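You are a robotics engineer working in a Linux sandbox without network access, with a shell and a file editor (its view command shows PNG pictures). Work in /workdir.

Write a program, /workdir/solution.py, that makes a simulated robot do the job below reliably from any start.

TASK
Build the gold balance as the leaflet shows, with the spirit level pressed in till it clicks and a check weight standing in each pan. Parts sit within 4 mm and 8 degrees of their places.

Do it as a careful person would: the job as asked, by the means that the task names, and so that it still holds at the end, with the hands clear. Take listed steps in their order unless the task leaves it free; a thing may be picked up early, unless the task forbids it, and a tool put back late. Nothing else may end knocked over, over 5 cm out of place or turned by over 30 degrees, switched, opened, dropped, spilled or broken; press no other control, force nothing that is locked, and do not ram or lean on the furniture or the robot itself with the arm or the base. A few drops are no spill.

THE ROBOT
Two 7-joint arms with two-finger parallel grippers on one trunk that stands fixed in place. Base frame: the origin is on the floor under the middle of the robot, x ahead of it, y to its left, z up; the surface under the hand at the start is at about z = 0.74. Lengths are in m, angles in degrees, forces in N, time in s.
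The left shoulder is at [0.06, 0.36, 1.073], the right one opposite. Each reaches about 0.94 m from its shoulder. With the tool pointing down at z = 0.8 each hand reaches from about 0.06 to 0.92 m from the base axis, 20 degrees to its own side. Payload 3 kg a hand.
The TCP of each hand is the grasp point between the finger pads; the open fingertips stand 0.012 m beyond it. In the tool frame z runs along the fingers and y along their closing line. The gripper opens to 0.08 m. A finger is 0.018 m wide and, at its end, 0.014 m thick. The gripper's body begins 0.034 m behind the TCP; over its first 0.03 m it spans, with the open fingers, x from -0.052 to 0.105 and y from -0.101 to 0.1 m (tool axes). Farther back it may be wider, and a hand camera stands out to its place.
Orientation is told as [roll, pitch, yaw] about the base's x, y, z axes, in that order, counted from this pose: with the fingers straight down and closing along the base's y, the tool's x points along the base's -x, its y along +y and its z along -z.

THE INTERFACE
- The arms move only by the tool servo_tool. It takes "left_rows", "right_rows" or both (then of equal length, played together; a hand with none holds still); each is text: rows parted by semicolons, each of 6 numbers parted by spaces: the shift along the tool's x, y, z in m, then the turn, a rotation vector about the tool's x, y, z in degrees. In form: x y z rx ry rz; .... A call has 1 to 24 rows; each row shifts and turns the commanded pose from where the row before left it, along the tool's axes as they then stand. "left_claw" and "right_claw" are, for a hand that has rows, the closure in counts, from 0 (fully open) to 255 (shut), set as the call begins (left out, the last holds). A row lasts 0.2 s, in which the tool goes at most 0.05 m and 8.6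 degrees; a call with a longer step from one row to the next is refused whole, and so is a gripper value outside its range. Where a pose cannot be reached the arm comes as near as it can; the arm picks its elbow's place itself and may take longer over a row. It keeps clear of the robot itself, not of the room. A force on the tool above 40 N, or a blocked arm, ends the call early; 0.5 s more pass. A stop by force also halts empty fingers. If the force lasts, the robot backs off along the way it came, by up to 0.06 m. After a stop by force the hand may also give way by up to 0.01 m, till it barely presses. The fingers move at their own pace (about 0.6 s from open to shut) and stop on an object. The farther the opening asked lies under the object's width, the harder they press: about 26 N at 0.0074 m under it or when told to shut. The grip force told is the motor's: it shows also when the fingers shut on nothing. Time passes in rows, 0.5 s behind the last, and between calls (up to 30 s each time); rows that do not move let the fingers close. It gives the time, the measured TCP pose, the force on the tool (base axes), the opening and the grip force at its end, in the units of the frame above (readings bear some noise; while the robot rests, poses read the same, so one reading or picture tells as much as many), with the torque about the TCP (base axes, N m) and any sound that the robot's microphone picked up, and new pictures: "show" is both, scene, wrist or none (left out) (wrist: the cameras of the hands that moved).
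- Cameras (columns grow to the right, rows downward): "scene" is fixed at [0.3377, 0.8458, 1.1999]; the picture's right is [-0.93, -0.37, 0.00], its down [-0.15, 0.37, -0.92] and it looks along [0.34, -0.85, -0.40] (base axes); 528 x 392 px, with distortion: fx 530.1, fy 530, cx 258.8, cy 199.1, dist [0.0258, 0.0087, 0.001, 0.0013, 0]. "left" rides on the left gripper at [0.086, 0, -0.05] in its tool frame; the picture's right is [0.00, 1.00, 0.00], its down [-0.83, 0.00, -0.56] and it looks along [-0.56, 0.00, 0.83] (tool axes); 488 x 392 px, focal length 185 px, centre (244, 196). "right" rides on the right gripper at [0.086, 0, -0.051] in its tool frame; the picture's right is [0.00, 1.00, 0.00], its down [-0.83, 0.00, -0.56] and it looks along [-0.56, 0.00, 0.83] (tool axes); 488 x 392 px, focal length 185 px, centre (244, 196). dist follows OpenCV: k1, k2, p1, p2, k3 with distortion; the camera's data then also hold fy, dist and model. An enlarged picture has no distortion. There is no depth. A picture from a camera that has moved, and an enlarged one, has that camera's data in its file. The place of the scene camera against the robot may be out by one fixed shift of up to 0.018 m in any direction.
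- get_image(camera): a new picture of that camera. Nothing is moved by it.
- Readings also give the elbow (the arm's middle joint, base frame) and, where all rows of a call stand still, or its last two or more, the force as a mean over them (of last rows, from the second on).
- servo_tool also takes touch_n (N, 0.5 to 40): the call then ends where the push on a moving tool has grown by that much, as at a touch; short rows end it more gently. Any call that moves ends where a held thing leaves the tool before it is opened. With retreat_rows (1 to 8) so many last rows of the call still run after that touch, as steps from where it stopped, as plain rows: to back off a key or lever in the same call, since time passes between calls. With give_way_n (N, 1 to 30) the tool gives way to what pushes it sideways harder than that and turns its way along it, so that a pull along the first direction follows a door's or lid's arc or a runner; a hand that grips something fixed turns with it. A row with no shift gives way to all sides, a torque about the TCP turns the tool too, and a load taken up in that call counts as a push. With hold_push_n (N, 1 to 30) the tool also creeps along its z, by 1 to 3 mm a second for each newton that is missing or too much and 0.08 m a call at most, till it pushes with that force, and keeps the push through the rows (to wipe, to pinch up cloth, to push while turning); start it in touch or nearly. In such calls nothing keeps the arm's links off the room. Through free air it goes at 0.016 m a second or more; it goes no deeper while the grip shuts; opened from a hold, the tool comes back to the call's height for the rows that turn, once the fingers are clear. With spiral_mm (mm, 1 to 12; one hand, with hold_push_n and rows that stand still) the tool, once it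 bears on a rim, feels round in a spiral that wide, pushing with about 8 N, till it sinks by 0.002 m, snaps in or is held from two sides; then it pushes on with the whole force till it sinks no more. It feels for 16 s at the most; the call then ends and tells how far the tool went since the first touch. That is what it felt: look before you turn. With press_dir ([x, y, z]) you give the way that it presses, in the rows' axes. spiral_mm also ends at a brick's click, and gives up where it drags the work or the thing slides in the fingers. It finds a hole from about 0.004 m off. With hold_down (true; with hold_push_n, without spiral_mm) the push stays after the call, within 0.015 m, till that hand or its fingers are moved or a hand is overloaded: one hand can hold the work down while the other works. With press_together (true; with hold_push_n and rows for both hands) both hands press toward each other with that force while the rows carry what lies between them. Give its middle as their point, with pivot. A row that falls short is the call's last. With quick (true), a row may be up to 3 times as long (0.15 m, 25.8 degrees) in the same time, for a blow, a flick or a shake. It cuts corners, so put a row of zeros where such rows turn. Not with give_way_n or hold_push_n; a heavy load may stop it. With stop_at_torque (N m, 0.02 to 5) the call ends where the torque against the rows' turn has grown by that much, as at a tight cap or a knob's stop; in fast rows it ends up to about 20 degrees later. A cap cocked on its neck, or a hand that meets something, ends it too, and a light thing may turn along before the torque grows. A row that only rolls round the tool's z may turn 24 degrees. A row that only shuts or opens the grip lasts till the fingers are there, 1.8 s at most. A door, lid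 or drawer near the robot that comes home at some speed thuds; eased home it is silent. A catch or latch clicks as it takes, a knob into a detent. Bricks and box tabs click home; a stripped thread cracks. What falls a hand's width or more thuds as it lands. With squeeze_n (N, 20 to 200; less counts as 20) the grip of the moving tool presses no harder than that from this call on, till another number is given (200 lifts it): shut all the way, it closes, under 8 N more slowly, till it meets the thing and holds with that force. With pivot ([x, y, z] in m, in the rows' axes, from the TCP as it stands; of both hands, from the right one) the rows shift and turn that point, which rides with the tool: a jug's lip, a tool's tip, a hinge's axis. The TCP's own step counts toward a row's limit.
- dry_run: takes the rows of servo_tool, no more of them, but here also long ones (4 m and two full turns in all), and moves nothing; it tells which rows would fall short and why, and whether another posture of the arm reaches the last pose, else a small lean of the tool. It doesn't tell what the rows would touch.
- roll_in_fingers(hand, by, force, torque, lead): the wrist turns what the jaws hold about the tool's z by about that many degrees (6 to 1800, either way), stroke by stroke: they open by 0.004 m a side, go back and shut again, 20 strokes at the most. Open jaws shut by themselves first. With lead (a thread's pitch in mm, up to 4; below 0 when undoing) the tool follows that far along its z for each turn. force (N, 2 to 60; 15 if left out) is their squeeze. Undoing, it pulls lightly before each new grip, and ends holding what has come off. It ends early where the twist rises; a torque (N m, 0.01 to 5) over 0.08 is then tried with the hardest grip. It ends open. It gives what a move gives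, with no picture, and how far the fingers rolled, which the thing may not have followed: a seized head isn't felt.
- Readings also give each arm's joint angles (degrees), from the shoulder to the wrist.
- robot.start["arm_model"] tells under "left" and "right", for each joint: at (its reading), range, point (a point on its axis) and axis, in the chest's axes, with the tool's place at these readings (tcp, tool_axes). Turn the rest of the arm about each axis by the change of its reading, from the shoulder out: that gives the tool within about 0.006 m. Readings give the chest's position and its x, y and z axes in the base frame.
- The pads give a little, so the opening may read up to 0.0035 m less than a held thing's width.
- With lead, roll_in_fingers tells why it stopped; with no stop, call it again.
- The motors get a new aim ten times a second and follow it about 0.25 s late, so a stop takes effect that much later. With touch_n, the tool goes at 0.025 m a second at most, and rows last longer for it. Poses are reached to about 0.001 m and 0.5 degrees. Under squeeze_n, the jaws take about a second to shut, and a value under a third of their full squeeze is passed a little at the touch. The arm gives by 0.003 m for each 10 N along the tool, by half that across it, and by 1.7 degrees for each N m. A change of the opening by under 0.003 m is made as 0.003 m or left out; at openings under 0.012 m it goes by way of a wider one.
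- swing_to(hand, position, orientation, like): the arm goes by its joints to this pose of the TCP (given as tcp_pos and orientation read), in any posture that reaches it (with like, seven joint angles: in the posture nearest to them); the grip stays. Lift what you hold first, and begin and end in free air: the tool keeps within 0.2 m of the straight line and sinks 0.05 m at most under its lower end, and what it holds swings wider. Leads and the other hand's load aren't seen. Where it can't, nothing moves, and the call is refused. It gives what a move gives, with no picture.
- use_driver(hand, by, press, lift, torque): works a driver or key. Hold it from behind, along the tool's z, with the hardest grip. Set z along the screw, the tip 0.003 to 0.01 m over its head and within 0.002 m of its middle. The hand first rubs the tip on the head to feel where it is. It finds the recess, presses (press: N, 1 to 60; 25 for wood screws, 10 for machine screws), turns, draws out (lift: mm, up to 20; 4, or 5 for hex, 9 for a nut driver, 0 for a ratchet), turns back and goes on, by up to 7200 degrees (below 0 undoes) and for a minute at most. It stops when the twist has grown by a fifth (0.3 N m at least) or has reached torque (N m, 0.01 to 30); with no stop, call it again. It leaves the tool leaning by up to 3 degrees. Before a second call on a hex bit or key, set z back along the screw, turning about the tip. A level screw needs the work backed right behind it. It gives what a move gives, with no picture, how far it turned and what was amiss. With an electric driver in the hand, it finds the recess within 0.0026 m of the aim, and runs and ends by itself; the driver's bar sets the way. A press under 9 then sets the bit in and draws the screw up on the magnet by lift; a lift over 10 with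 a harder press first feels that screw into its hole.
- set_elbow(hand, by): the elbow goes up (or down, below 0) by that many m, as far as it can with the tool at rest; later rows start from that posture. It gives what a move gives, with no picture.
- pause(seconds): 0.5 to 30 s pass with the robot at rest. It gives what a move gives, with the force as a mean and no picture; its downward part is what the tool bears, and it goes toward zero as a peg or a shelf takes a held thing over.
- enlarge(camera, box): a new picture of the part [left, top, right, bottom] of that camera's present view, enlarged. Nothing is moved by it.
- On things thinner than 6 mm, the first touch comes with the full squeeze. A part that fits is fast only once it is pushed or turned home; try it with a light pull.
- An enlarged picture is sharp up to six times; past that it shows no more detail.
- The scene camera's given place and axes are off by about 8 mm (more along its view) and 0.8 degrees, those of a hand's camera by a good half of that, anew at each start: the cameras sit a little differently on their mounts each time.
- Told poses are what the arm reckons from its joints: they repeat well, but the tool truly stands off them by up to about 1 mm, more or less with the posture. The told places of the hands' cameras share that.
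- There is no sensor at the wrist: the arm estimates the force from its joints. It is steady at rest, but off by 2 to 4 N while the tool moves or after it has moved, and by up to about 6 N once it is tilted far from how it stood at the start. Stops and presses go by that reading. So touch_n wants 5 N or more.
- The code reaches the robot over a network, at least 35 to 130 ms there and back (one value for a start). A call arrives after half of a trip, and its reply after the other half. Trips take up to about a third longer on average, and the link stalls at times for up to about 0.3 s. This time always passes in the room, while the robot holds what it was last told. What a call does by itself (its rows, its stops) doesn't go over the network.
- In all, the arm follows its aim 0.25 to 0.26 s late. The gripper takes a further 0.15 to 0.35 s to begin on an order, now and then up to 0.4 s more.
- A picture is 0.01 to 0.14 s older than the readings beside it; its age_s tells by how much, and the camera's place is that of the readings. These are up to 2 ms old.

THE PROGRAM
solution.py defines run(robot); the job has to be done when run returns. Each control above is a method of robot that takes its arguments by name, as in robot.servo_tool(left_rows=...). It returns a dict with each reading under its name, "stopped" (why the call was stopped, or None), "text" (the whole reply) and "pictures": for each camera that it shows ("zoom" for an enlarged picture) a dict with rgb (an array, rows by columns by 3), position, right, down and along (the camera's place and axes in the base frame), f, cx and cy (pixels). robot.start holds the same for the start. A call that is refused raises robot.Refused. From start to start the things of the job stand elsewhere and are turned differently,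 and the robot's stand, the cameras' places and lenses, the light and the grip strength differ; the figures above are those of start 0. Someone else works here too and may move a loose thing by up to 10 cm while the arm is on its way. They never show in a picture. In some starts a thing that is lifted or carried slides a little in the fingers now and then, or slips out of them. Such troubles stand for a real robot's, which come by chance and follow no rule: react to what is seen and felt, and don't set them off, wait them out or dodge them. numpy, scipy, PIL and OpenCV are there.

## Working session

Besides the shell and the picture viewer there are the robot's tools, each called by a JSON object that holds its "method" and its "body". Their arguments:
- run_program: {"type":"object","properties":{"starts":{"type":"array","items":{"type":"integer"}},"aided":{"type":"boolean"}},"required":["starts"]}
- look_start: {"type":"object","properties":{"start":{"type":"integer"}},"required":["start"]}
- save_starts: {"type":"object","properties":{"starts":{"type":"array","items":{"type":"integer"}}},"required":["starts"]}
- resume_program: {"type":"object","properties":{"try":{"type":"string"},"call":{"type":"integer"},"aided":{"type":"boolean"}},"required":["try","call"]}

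Start 0 reads:
t: 0.0
left_tcp_pos: [0.5378, 0.3469, 1.1003]
left_orientation: [0.0, 0.0, 0.1]
left_ft_force: [0.0, 0.0, 0.0]
left_moment: [0.0, 0.0, 0.0]
left_grip_width: 0.08
left_gripper_force: 0.1
left_joint angles: [0.6, -13.2, 1.0, 128.9, 0.3, 64.3, 1.4]
left_elbow: [0.0681, 0.359, 1.399]
right_tcp_pos: [0.6603, -0.1687, 1.0416]
right_orientation: [0.0, -0.1, 0.1]
right_ft_force: [0.0, 0.0, 0.0]
right_moment: [0.0, 0.0, 0.0]
right_grip_width: 0.08
right_gripper_force: 0.0
right_joint angles: [13.5, 15.5, 4.6, 102.5, -1.4, 62.0, 18.5]
right_elbow: [0.218, -0.3149, 1.3559]
chest position: [0.0003, -0.0001, 1.073]
chest axes: [[1.0, 0.0004, 0.0], [-0.0004, 1.0, 0.0], [0.0, 0.0, 1.0]]
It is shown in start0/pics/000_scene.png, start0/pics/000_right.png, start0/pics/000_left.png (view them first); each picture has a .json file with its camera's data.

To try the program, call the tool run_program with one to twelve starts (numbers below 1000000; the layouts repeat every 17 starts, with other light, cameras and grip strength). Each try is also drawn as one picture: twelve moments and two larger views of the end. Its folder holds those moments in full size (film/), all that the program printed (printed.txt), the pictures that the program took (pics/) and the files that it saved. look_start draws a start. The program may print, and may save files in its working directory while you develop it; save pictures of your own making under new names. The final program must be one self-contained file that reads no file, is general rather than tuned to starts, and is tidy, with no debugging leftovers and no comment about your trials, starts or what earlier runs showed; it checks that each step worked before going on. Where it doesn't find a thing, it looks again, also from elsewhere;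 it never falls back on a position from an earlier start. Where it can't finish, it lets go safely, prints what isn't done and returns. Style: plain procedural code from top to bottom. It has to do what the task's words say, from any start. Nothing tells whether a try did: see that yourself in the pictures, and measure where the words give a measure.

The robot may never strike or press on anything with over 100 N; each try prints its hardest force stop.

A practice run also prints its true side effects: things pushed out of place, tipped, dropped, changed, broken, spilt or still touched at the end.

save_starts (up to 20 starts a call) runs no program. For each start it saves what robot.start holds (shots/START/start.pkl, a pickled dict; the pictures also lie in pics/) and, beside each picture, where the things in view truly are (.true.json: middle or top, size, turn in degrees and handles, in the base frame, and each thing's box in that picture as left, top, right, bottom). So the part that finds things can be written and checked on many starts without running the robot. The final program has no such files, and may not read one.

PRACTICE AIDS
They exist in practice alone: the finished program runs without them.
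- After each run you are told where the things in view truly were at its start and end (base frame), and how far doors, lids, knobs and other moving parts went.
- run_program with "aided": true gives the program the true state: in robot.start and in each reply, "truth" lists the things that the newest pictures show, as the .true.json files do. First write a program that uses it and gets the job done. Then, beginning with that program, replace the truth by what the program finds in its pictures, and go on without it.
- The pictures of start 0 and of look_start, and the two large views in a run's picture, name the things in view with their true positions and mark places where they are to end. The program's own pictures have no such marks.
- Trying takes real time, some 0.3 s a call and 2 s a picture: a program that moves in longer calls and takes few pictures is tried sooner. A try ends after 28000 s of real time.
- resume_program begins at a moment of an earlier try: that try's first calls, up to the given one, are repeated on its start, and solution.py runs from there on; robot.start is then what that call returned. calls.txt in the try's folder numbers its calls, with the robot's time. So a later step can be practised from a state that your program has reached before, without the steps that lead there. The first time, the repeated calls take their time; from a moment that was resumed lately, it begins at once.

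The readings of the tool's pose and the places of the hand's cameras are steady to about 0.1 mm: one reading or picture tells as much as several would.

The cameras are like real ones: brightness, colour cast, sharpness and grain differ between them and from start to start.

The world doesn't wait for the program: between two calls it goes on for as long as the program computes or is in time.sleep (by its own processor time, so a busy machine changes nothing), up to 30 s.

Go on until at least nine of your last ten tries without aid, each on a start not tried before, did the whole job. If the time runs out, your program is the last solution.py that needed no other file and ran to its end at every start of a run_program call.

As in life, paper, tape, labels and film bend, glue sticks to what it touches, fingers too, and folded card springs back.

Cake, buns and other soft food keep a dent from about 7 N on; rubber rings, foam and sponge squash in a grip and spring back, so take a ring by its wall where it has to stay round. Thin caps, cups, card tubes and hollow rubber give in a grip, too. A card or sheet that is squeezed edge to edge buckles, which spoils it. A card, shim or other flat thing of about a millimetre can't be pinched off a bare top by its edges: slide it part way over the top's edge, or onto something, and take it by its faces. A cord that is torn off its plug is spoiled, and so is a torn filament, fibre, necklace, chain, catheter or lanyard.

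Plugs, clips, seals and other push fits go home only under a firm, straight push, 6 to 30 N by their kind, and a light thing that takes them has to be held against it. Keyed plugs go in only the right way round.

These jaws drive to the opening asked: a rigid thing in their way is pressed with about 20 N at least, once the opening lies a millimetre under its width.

```bash
cd /workdir; ls -laR . | head -60; for f in start0/pics/*.json; do echo $f; cat $f; echo; done; nproc; free -g; python3 -c "import cv2, scipy, numpy; print(cv2.__version__, scipy.__version__, numpy.__version__)"
```

```text
.:
total 16
drwxr-xr-x  4 agent agent 4096 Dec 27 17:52 .
drwxr-xr-x 22 root  root  4096 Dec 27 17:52 ..
drwxr-xr-x  2 agent agent 4096 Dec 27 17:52 pics
drwxr-xr-x  3 agent agent 4096 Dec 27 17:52 start0

./pics:
total 8
drwxr-xr-x 2 agent agent 4096 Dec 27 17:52 .
drwxr-xr-x 4 agent agent 4096 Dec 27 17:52 ..

./start0:
total 12
drwxr-xr-x 3 agent agent 4096 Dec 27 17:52 .
drwxr-xr-x 4 agent agent 4096 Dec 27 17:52 ..
drwxr-xr-x 2 agent agent 4096 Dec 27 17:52 pics

./start0/pics:
total 932
drwxr-xr-x 2 agent agent   4096 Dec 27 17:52 .
drwxr-xr-x 3 agent agent   4096 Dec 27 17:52 ..
-rw-r--r-- 1 agent agent    192 Jan  1  1970 000_left.json
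-rw-r--r-- 1 agent agent 291402 Jan  1  1970 000_left.png
-rw-r--r-- 1 agent agent    194 Jan  1  1970 000_right.json
-rw-r--r-- 1 agent agent 311014 Jan  1  1970 000_right.png
-rw-r--r-- 1 agent agent    275 Jan  1  1970 000_scene.json
-rw-r--r-- 1 agent agent 326697 Jan  1  1970 000_scene.png
start0/pics/000_left.json
{"position": [0.4518, 0.3464, 1.151], "right": [-0.0008, 1.0, 0.0013], "down": [0.8276, -0.0, 0.5613], "along": [0.5613, 0.0015, -0.8276], "f": 185.3, "cx": 244.0, "cy": 196.0, "age_s": 0.094}
start0/pics/000_right.json
{"position": [0.5737, -0.169, 1.0919], "right": [-0.001, 1.0, 0.0011], "down": [0.8271, 0.0003, 0.5621], "along": [0.5621, 0.0015, -0.8271], "f": 185.3, "cx": 244.0, "cy": 196.0, "age_s": 0.073}
start0/pics/000_scene.json
{"position": [0.3377, 0.8458, 1.1999], "right": [-0.9295, -0.3688, 0.0], "down": [-0.1477, 0.3723, -0.9163], "along": [0.3379, -0.8517, -0.4005], "f": 530.1, "cx": 258.8, "cy": 199.1, "fy": 530.0, "dist": [0.0258, 0.0087, 0.001, 0.0013, 0], "model": "radial", "age_s": 0.078}
2
               total        used        free      shared  buff/cache   available
Mem:               3           0           3           0           0           3
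Swap:              0           0           0
4.12.0 1.16.1 2.3.5
```

View /workdir/start0/pics/000_scene.png

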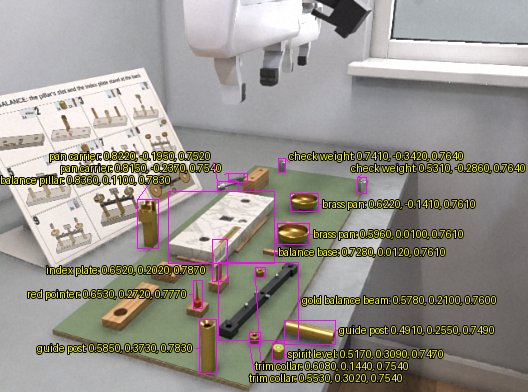

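View /workdir/start0/pics/000_right.png

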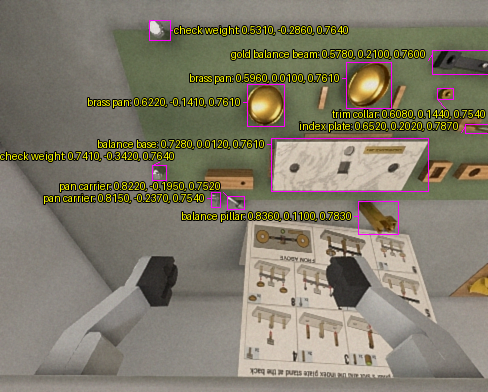

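View /workdir/start0/pics/000_left.png

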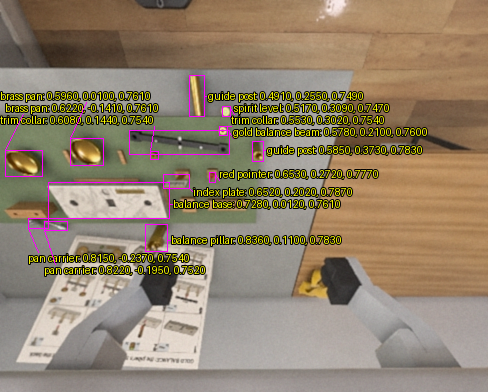

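{"method": "save_starts", "body": {"starts": [0,1,2,3,4,5,6,7,8,9,10,11,12,13,14,15,16]}}

```text
shots/0: start.pkl, pics/000_scene.true.json, pics/000_right.true.json, pics/000_left.true.json
shots/1: start.pkl, pics/000_scene.true.json, pics/000_right.true.json, pics/000_left.true.json
shots/2: start.pkl, pics/000_scene.true.json, pics/000_right.true.json, pics/000_left.true.json
shots/3: start.pkl, pics/000_scene.true.json, pics/000_right.true.json, pics/000_left.true.json
shots/4: start.pkl, pics/000_scene.true.json, pics/000_right.true.json, pics/000_left.true.json
shots/5: start.pkl, pics/000_scene.true.json, pics/000_right.true.json, pics/000_left.true.json
shots/6: start.pkl, pics/000_scene.true.json, pics/000_right.true.json, pics/000_left.true.json
shots/7: start.pkl, pics/000_scene.true.json, pics/000_right.true.json, pics/000_left.true.json
shots/8: start.pkl, pics/000_scene.true.json, pics/000_right.true.json, pics/000_left.true.json
shots/9: start.pkl, pics/000_scene.true.json, pics/000_right.true.json, pics/000_left.true.json
shots/10: start.pkl, pics/000_scene.true.json, pics/000_right.true.json, pics/000_left.true.json
shots/11: start.pkl, pics/000_scene.true.json, pics/000_right.true.json, pics/000_left.true.json
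shots/12: start.pkl, pics/000_scene.true.json, pics/000_right.true.json, pics/000_left.true.json
shots/13: start.pkl, pics/000_scene.true.json, pics/000_right.true.json, pics/000_left.true.json
shots/14: start.pkl, pics/000_scene.true.json, pics/000_right.true.json, pics/000_left.true.json
shots/15: start.pkl, pics/000_scene.true.json, pics/000_right.true.json, pics/000_left.true.json
shots/16: start.pkl, pics/000_scene.true.json, pics/000_right.true.json, pics/000_left.true.json
```

```bash
cd /workdir; ls shots shots/0 shots/0/pics; cat shots/0/pics/*scene*.true.json; python3 -c "
import pickle
d=pickle.load(open('shots/0/start.pkl','rb'))
for k,v in d.items():
    if k!='pictures': print(k,':',v)
for k,v in d['pictures'].items(): print(k,{a:b for a,b in v.items() if a!='rgb'})
"
```

```text
shots:
0
1
10
11
12
13
14
15
16
2
3
4
5
6
7
8
9

shots/0:
pics
start.pkl

shots/0/pics:
000_left.json
000_left.png
000_left.true.json
000_right.json
000_right.png
000_right.true.json
000_scene.json
000_scene.png
000_scene.true.json
{"time_s": 0.0, "things": [{"name": "balance pillar", "centre": [0.836, 0.11, 0.783], "size": [0.021, 0.036, 0.086], "yaw": 9.0, "tilt": 0, "foot_top_z": [0.74, 0.826], "box": [137, 199, 158, 248]}, {"name": "gold balance beam", "centre": [0.578, 0.21, 0.76], "size": [0.204, 0.025, 0.022], "yaw": -98.0, "tilt": 0, "foot_top_z": [0.749, 0.771], "box": [218, 262, 298, 340]}, {"name": "index plate", "centre": [0.652, 0.202, 0.787], "size": [0.046, 0.003, 0.072], "yaw": -90.0, "tilt": 2, "foot_top_z": [0.751, 0.823], "box": [212, 239, 227, 281]}, {"name": "red pointer", "centre": [0.653, 0.272, 0.777], "size": [0.012, 0.012, 0.05], "yaw": -90.0, "tilt": 0, "foot_top_z": [0.752, 0.802], "box": [193, 280, 202, 308]}, {"name": "guide post", "centre": [0.491,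 0.255, 0.749], "size": [0.018, 0.018, 0.067], "yaw": -89.0, "tilt": 90, "foot_top_z": [0.738, 0.759], "box": [284, 320, 335, 344]}, {"name": "trim collar", "centre": [0.608, 0.144, 0.754], "size": [0.015, 0.015, 0.01], "yaw": -74.0, "tilt": 0, "foot_top_z": [0.749, 0.759], "box": [255, 267, 265, 277]}, {"name": "pan carrier", "centre": [0.815, -0.237, 0.754], "size": [0.018, 0.018, 0.05], "yaw": 155.0, "tilt": 69, "foot_top_z": [0.735, 0.773], "box": [228, 173, 247, 182]}, {"name": "brass pan", "centre": [0.622, -0.141, 0.761], "size": [0.058, 0.058, 0.023], "yaw": -90.0, "tilt": 0, "foot_top_z": [0.749, 0.772], "box": [290, 193, 318, 211]}, {"name": "check weight", "centre": [0.531, -0.286, 0.764], "size": [0.018, 0.018, 0.031], "yaw": 17.0, "tilt": 0, "foot_top_z": [0.749, 0.78], "box": [357, 177, 366, 193]}, {"name": "guide post", "centre": [0.585, 0.373, 0.783], "size": [0.018, 0.018, 0.067], "yaw": -132.0, "tilt": 0, "foot_top_z": [0.749, 0.816], "box": [199, 319, 216, 373]}, {"name": "trim collar", "centre": [0.553, 0.302, 0.754], "size": [0.015, 0.015, 0.01], "yaw": 2.0, "tilt": 0, "foot_top_z": [0.749, 0.759], "box": [249, 332, 260, 344]}, {"name": "pan carrier", "centre": [0.822, -0.195, 0.752], "size": [0.018, 0.018, 0.05], "yaw": 71.0, "tilt": 99, "foot_top_z": [0.738, 0.765], "box": [217, 181, 238, 191]}, {"name": "brass pan", "centre": [0.596, 0.01, 0.761], "size": [0.058, 0.058, 0.023], "yaw": 40.0, "tilt": 0, "foot_top_z": [0.749, 0.772], "box": [277, 223, 309, 244]}, {"name": "check weight", "centre": [0.741, -0.342, 0.764], "size": [0.018, 0.018, 0.031], "yaw": 21.0, "tilt": 0, "foot_top_z": [0.749, 0.78], "box": [278, 158, 285, 172]}, {"name": "spirit level", "centre": [0.517, 0.309, 0.747], "size": [0.016, 0.016, 0.015], "yaw": -174.0, "tilt": 0, "foot_top_z":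 [0.74, 0.755], "box": [272, 343, 284, 360]}, {"name": "balance base", "centre": [0.728, 0.012, 0.761], "size": [0.26, 0.1, 0.024], "yaw": -90.0, "tilt": 0, "foot_top_z": [0.749, 0.773], "box": [168, 191, 274, 263]}]}stopped : None
text : t: 0.0
left_tcp_pos: [0.5378, 0.3469, 1.1003]
left_orientation: [0.0, 0.0, 0.1]
left_ft_force: [0.0, 0.0, 0.0]
left_moment: [0.0, 0.0, 0.0]
left_grip_width: 0.08
left_gripper_force: 0.1
left_joint angles: [0.6, -13.2, 1.0, 128.9, 0.3, 64.3, 1.4]
left_elbow: [0.0681, 0.359, 1.399]
right_tcp_pos: [0.6603, -0.1687, 1.0416]
right_orientation: [0.0, -0.1, 0.1]
right_ft_force: [0.0, 0.0, 0.0]
right_moment: [0.0, 0.0, 0.0]
right_grip_width: 0.08
right_gripper_force: 0.0
right_joint angles: [13.5, 15.5, 4.6, 102.5, -1.4, 62.0, 18.5]
right_elbow: [0.218, -0.3149, 1.3559]
chest position: [0.0003, -0.0001, 1.073]
chest axes: [[1.0, 0.0004, 0.0], [-0.0004, 1.0, 0.0], [0.0, 0.0, 1.0]]
t : 0.0
left_tcp_pos : [0.5378, 0.3469, 1.1003]
left_orientation : [0.0, 0.0, 0.1]
left_ft_force : [0.0, 0.0, 0.0]
left_moment : [0.0, 0.0, 0.0]
left_grip_width : 0.08
left_gripper_force : 0.1
left_joint angles : [0.6, -13.2, 1.0, 128.9, 0.3, 64.3, 1.4]
left_elbow : [0.0681, 0.359, 1.399]
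right_tcp_pos : [0.6603, -0.1687, 1.0416]
right_orientation : [0.0, -0.1, 0.1]
right_ft_force : [0.0, 0.0, 0.0]
right_moment : [0.0, 0.0, 0.0]
right_grip_width : 0.08
right_gripper_force : 0.0
right_joint angles : [13.5, 15.5, 4.6, 102.5, -1.4, 62.0, 18.5]
right_elbow : [0.218, -0.3149, 1.3559]
chest position : [0.0003, -0.0001, 1.073]
chest axes : [[1.0, 0.0004, 0.0], [-0.0004, 1.0, 0.0], [0.0, 0.0, 1.0]]
arm_model : {'left': {'at': [0.55, -13.16, 0.98, 128.87, 0.25, 64.3, 1.43], 'range': [[-164.0, 164.0], [-99.0, 99.0], [-164.0, 164.0], [6.0, 174.0], [-164.0, 164.0], [-33.0, 179.0], [-209.0, 119.0]], 'point': [[0.06, 0.36, 0.0], [0.06, 0.36, 0.0], [-0.0119, 0.3607, 0.3077], [0.0684, 0.3585, 0.3265], [0.45, 0.3489, 0.2343], [0.45, 0.3489, 0.2343], [0.538, 0.3467, 0.1272]], 'axis': [[0.0, 0.0, -1.0], [0.0096, 1.0, 0.0], [0.2277, -0.0022, -0.9737], [0.0262, 0.9997, 0.0039], [-0.9008, 0.0219, 0.4338], [0.0243, 0.9997, -0.0001], [0.0001, 0.0001, 1.0]], 'slides': [False, False, False, False, False, False, False], 'tcp': [0.538, 0.3467, 0.0272], 'tool_axes': [[-1.0, -0.0006, 0.0001], [-0.0006, 1.0, -0.0001], [-0.0001, -0.0001, -1.0]]}, 'right': {'at': [13.52, 15.49, 4.56, 102.47, -1.41, 62.04, 18.53], 'range': [[-164.0, 164.0], [-99.0, 99.0], [-164.0, 164.0], [6.0, 174.0], [-164.0, 164.0], [-33.0, 179.0], [-209.0, 119.0]], 'point': [[0.06, -0.36, 0.0], [0.06, -0.36, 0.0], [0.1421, -0.3403, 0.3045], [0.2176, -0.3154, 0.2825], [0.5765, -0.197, 0.1757], [0.5765, -0.197, 0.1757], [0.66, -0.169, 0.0687]], 'axis': [[0.0, 0.0, 1.0], [-0.2337, 0.9723, 0.0], [0.2597, 0.0624, 0.9637], [-0.3075, 0.9513, 0.0212], [0.8377, 0.2813, -0.4681], [-0.3186, 0.9479, -0.0005], [0.0009, -0.0003, -1.0]], 'slides': [False, False, False, False, False, False, False], 'tcp': [0.6601, -0.169, -0.0313], 'tool_axes':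 [[-1.0, -0.0008, -0.0009], [-0.0008, 1.0, -0.0003], [0.0009, -0.0003, -1.0]]}}
scene {'position': array([0.3377, 0.8458, 1.1999]), 'right': array([-0.9295, -0.3688,  0.    ]), 'down': array([-0.1477,  0.3723, -0.9163]), 'along': array([ 0.3379, -0.8517, -0.4005]), 'f': 530.1, 'cx': 258.8, 'cy': 199.1, 'fy': 530.0, 'dist': array([0.0258, 0.0087, 0.001 , 0.0013, 0.    ]), 'model': 'radial', 'age_s': 0.078}
right {'position': array([ 0.5737, -0.169 ,  1.0919]), 'right': array([-0.001 ,  1.    ,  0.0011]), 'down': array([8.271e-01, 3.000e-04, 5.621e-01]), 'along': array([ 0.5621,  0.0015, -0.8271]), 'f': 185.3, 'cx': 244.0, 'cy': 196.0, 'age_s': 0.073}
left {'position': array([0.4518, 0.3464, 1.151 ]), 'right': array([-8.0e-04,  1.0e+00,  1.3e-03]), 'down': array([ 0.8276, -0.    ,  0.5613]), 'along': array([ 0.5613,  0.0015, -0.8276]), 'f': 185.3, 'cx': 244.0, 'cy': 196.0, 'age_s': 0.094}
```

```bash
cd /workdir; cat > /tmp/mont.py <<'E'
import pickle,sys,numpy as np,cv2
ims=[]
for s in range(17):
    d=pickle.load(open(f'shots/{s}/start.pkl','rb'))
    im=d['pictures']['scene']['rgb'][:,:,::-1].copy()
    cv2.putText(im,str(s),(5,25),0,0.9,(0,0,255),2)
    ims.append(im)
    print(s,np.round(d['pictures']['scene']['position'],2),d['pictures']['scene']['f'],d['left_tcp_pos'],d['right_tcp_pos'],d['chest position'], d['pictures']['left']['f'],d['pictures']['left']['rgb'].shape,d['pictures']['scene']['rgb'].shape)
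ims.append(np.zeros_like(ims[0]))
ims=[cv2.resize(i,(528,392)) for i in ims]
for k in range(2):
    cv2.imwrite(f'/tmp/m{k}.png',np.vstack([np.hstack(ims[9*k+3*r:9*k+3*r+3]) for r in range(3)]))
E
python3 /tmp/mont.py
cat > solution.py <<'E'
def run(robot):
    import cv2
    for i,b in enumerate([[0,60,210,290],[0,70,100,170],[80,70,180,170],[0,150,100,250],[80,150,190,260]]):
        r=robot.enlarge(camera='scene',box=b)
        print(r['text'], r['pictures']['zoom']['rgb'].shape)
    for i,b in enumerate([[230,210,440,392],[230,215,330,300],[320,215,420,300],[230,290,330,380],[320,290,420,380]]):
        r=robot.enlarge(camera='right',box=b)
        print(r['text'], r['pictures']['zoom']['rgb'].shape, {k:v for k,v in r['pictures']['zoom'].items() if k!='rgb'})
E
```

```text
0 [0.34 0.85 1.2 ] 530.1 [0.5378, 0.3469, 1.1003] [0.6603, -0.1687, 1.0416] [0.0003, -0.0001, 1.073] 185.3 (392, 488, 3) (392, 528, 3)
1 [0.16 0.51 1.77] 495.3 [0.4461, 0.739, 0.9968] [0.5145, -0.2024, 1.0056] [-0.0, -0.0, 1.0731] 185.3 (392, 488, 3) (392, 528, 3)
2 [ 0.55 -0.55  1.52] 409.6 [0.459, 0.2648, 1.0604] [0.5078, -0.1416, 1.0318] [-0.0, 0.0001, 1.073] 185.3 (392, 488, 3) (392, 528, 3)
3 [ 0.39 -0.12  1.83] 518.6 [0.5347, 0.1704, 1.0622] [0.5845, -0.3729, 1.0452] [0.0, -0.0, 1.0731] 185.3 (392, 488, 3) (392, 528, 3)
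4 [0.08 1.   1.5 ] 530.1 [0.4765, 0.3062, 1.0374] [0.5131, -0.1686, 1.0978] [-0.0, 0.0002, 1.073] 185.3 (392, 488, 3) (392, 528, 3)
5 [0.27 0.66 1.43] 518.9 [0.485, 0.2131, 1.0475] [0.502, -0.1281, 1.0727] [-0.0001, 0.0, 1.0729] 185.3 (392, 488, 3) (392, 528, 3)
6 [0.3  0.16 1.68] 492.7 [0.5005, 0.4014, 1.0667] [0.679, -0.1446, 1.0245] [0.0, -0.0002, 1.073] 185.3 (392, 488, 3) (392, 528, 3)
7 [-0.54  1.08  1.18] 530.1 [0.4526, 0.3004, 1.0145] [0.6379, -0.2146, 1.0881] [-0.0001, 0.0001, 1.073] 185.3 (392, 488, 3) (392, 528, 3)
8 [0.25 0.87 1.54] 530.1 [0.6677, 0.1469, 1.0415] [0.4966, -0.3023, 1.0479] [-0.0003, 0.0001, 1.073] 185.3 (392, 488, 3) (392, 528, 3)
9 [ 0.34 -0.09  1.74] 487.8 [0.5047, 0.3217, 1.0789] [0.6209, -0.1758, 1.0575] [0.0, -0.0, 1.0731] 185.3 (392, 488, 3) (392, 528, 3)
10 [0.34 0.73 1.15] 503.3 [0.5992, 0.176, 1.0248] [0.574, -0.3317, 1.0247] [-0.0001, -0.0, 1.0728] 185.3 (392, 488, 3) (392, 528, 3)
11 [0.5  0.19 1.72] 494.1 [0.5317, 0.2513, 1.0492] [0.6225, -0.2775, 1.0023] [0.0, -0.0, 1.073] 185.3 (392, 488, 3) (392, 528, 3)
12 [0.13 0.58 1.17] 507.2 [0.6196, 0.3115, 1.0172] [0.5107, -0.2055, 1.027] [-0.0, -0.0001, 1.073] 185.3 (392, 488, 3) (392, 528, 3)
13 [0.36 0.8  1.09] 506.1 [0.527, 0.2537, 1.0202] [0.6595, -0.2076, 1.0878] [-0.0002, 0.0001, 1.0729] 185.3 (392, 488, 3) (392, 528, 3)
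14 [ 0.47 -0.02  1.73] 471.6 [0.536, 0.1654, 1.0757] [0.58, -0.2658, 1.0534] [-0.0, 0.0001, 1.0729] 185.3 (392, 488, 3) (392, 528, 3)
15 [ 0.45 -0.18  1.75] 458.5 [0.5983, 0.2051, 0.993] [0.5004, -0.2384, 1.0183] [-0.0, -0.0001, 1.0731] 185.3 (392, 488, 3) (392, 528, 3)
16 [ 0.56 -0.15  1.73] 461.7 [0.5831, 0.2907, 1.0042] [0.596, -0.1504, 1.0213] [0.0001, -0.0001, 1.0731] 185.3 (392, 488, 3) (392, 528, 3)
```

{"method": "run_program", "body": {"starts": [0], "aided": true}}

```text
start 0: the program ran to its end; ended at 2 s after 10 calls; force stops 0; side effects: none; picture: runs/002_start0/film.png
truly, at the start (base frame, m): balance pillar middle [0.836, 0.11, 0.783], turned 9.0 degrees; gold balance beam middle [0.578, 0.21, 0.76], turned -98.0 degrees; index plate middle [0.652, 0.202, 0.787], turned -90.0 degrees; red pointer middle [0.653, 0.272, 0.777], turned -90.0 degrees; guide post middle [0.491, 0.255, 0.749], turned -89.0 degrees; trim collar middle [0.608, 0.144, 0.754], turned -74.0 degrees; pan carrier middle [0.815, -0.237, 0.754], turned 155.0 degrees; brass pan middle [0.622, -0.141, 0.761], turned -90.0 degrees; check weight middle [0.531, -0.286, 0.764], turned 17.0 degrees; guide post middle [0.585, 0.373, 0.783], turned -132.0 degrees; trim collar middle [0.553, 0.302, 0.754], turned 2.0 degrees; pan carrier middle [0.822, -0.195, 0.752], turned 71.0 degrees; brass pan middle [0.596, 0.01, 0.761], turned 40.0 degrees; check weight middle [0.741, -0.342, 0.764], turned 21.0 degrees; spirit level middle [0.517, 0.309, 0.747], turned -174.0 degrees; balance base middle [0.728, 0.012, 0.761], turned -90.0 degrees
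truly, at the end (base frame, m): balance pillar middle [0.836, 0.11, 0.783], turned 9.0 degrees; gold balance beam middle [0.578, 0.21, 0.76], turned -98.0 degrees; index plate middle [0.652, 0.202, 0.787], turned -90.0 degrees; red pointer middle [0.653, 0.272, 0.777], turned -90.0 degrees; guide post middle [0.491, 0.255, 0.749], turned -89.0 degrees; trim collar middle [0.608, 0.144, 0.754], turned -74.0 degrees; pan carrier middle [0.815, -0.237, 0.754], turned 155.0 degrees; brass pan middle [0.622, -0.141, 0.761], turned -90.0 degrees; check weight middle [0.531, -0.286, 0.764], turned 17.0 degrees; guide post middle [0.585, 0.373, 0.783], turned -132.0 degrees; trim collar middle [0.553, 0.302, 0.754], turned 2.0 degrees; pan carrier middle [0.822, -0.195, 0.752], turned 71.0 degrees; brass pan middle [0.596, 0.01, 0.761], turned 40.0 degrees; check weight middle [0.741, -0.342, 0.764], turned 21.0 degrees; spirit level middle [0.517, 0.309, 0.747], turned -174.0 degrees; balance base middle [0.728, 0.012, 0.761], turned -90.0 degrees
1.71 times; it has an f, cx and cy of its own (393, 528, 3)
3.94 times; it has an f, cx and cy of its own (393, 528, 3)
3.93 times; it has an f, cx and cy of its own (393, 528, 3)
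3.93 times; it has an f, cx and cy of its own (393, 528, 3)
3.57 times; it has an f, cx and cy of its own (393, 528, 3)
2.15 times; it has an f, cx and cy of its own (392, 488, 3) {'position': array([ 0.5737, -0.169 ,  1.092 ]), 'right': array([-0.001 ,  1.    ,  0.0011]), 'down': array([8.271e-01, 3.000e-04, 5.621e-01]), 'along': array([ 0.5621,  0.0014, -0.8271]), 'f': 399.1, 'cx': 48.0, 'cy': -30.2, 'age_s': 0.074}
4.61 times; it has an f, cx and cy of its own (392, 488, 3) {'position': array([ 0.5737, -0.169 ,  1.0919]), 'right': array([-0.0011,  1.    ,  0.0011]), 'down': array([8.271e-01, 3.000e-04, 5.621e-01]), 'along': array([ 0.5621,  0.0015, -0.8271]), 'f': 854.4, 'cx': 78.0, 'cy': -87.6, 'age_s': 0.08}
4.61 times; it has an f, cx and cy of its own (392, 488, 3) {'position': array([ 0.5737, -0.169 ,  1.0919]), 'right': array([-0.0011,  1.    ,  0.0011]), 'down': array([8.271e-01, 3.000e-04, 5.620e-01]), 'along': array([ 0.562 ,  0.0015, -0.8271]), 'f': 854.4, 'cx': -337.1, 'cy': -87.6, 'age_s': 0.1}
4.36 times; it has an f, cx and cy of its own (392, 488, 3) {'position': array([ 0.5737, -0.169 ,  1.0919]), 'right': array([-0.0011,  1.    ,  0.0011]), 'down': array([8.271e-01, 3.000e-04, 5.620e-01]), 'along': array([ 0.562 ,  0.0015, -0.8271]), 'f': 807.0, 'cx': 87.2, 'cy': -409.4, 'age_s': 0.087}
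4.36 times; it has an f, cx and cy of its own (392, 488, 3) {'position': array([ 0.5737, -0.169 ,  1.0919]), 'right': array([-0.001 ,  1.    ,  0.0011]), 'down': array([8.272e-01, 3.000e-04, 5.620e-01]), 'along': array([ 0.562 ,  0.0014, -0.8272]), 'f': 807.0, 'cx': -304.8, 'cy': -409.4, 'age_s': 0.077}
```

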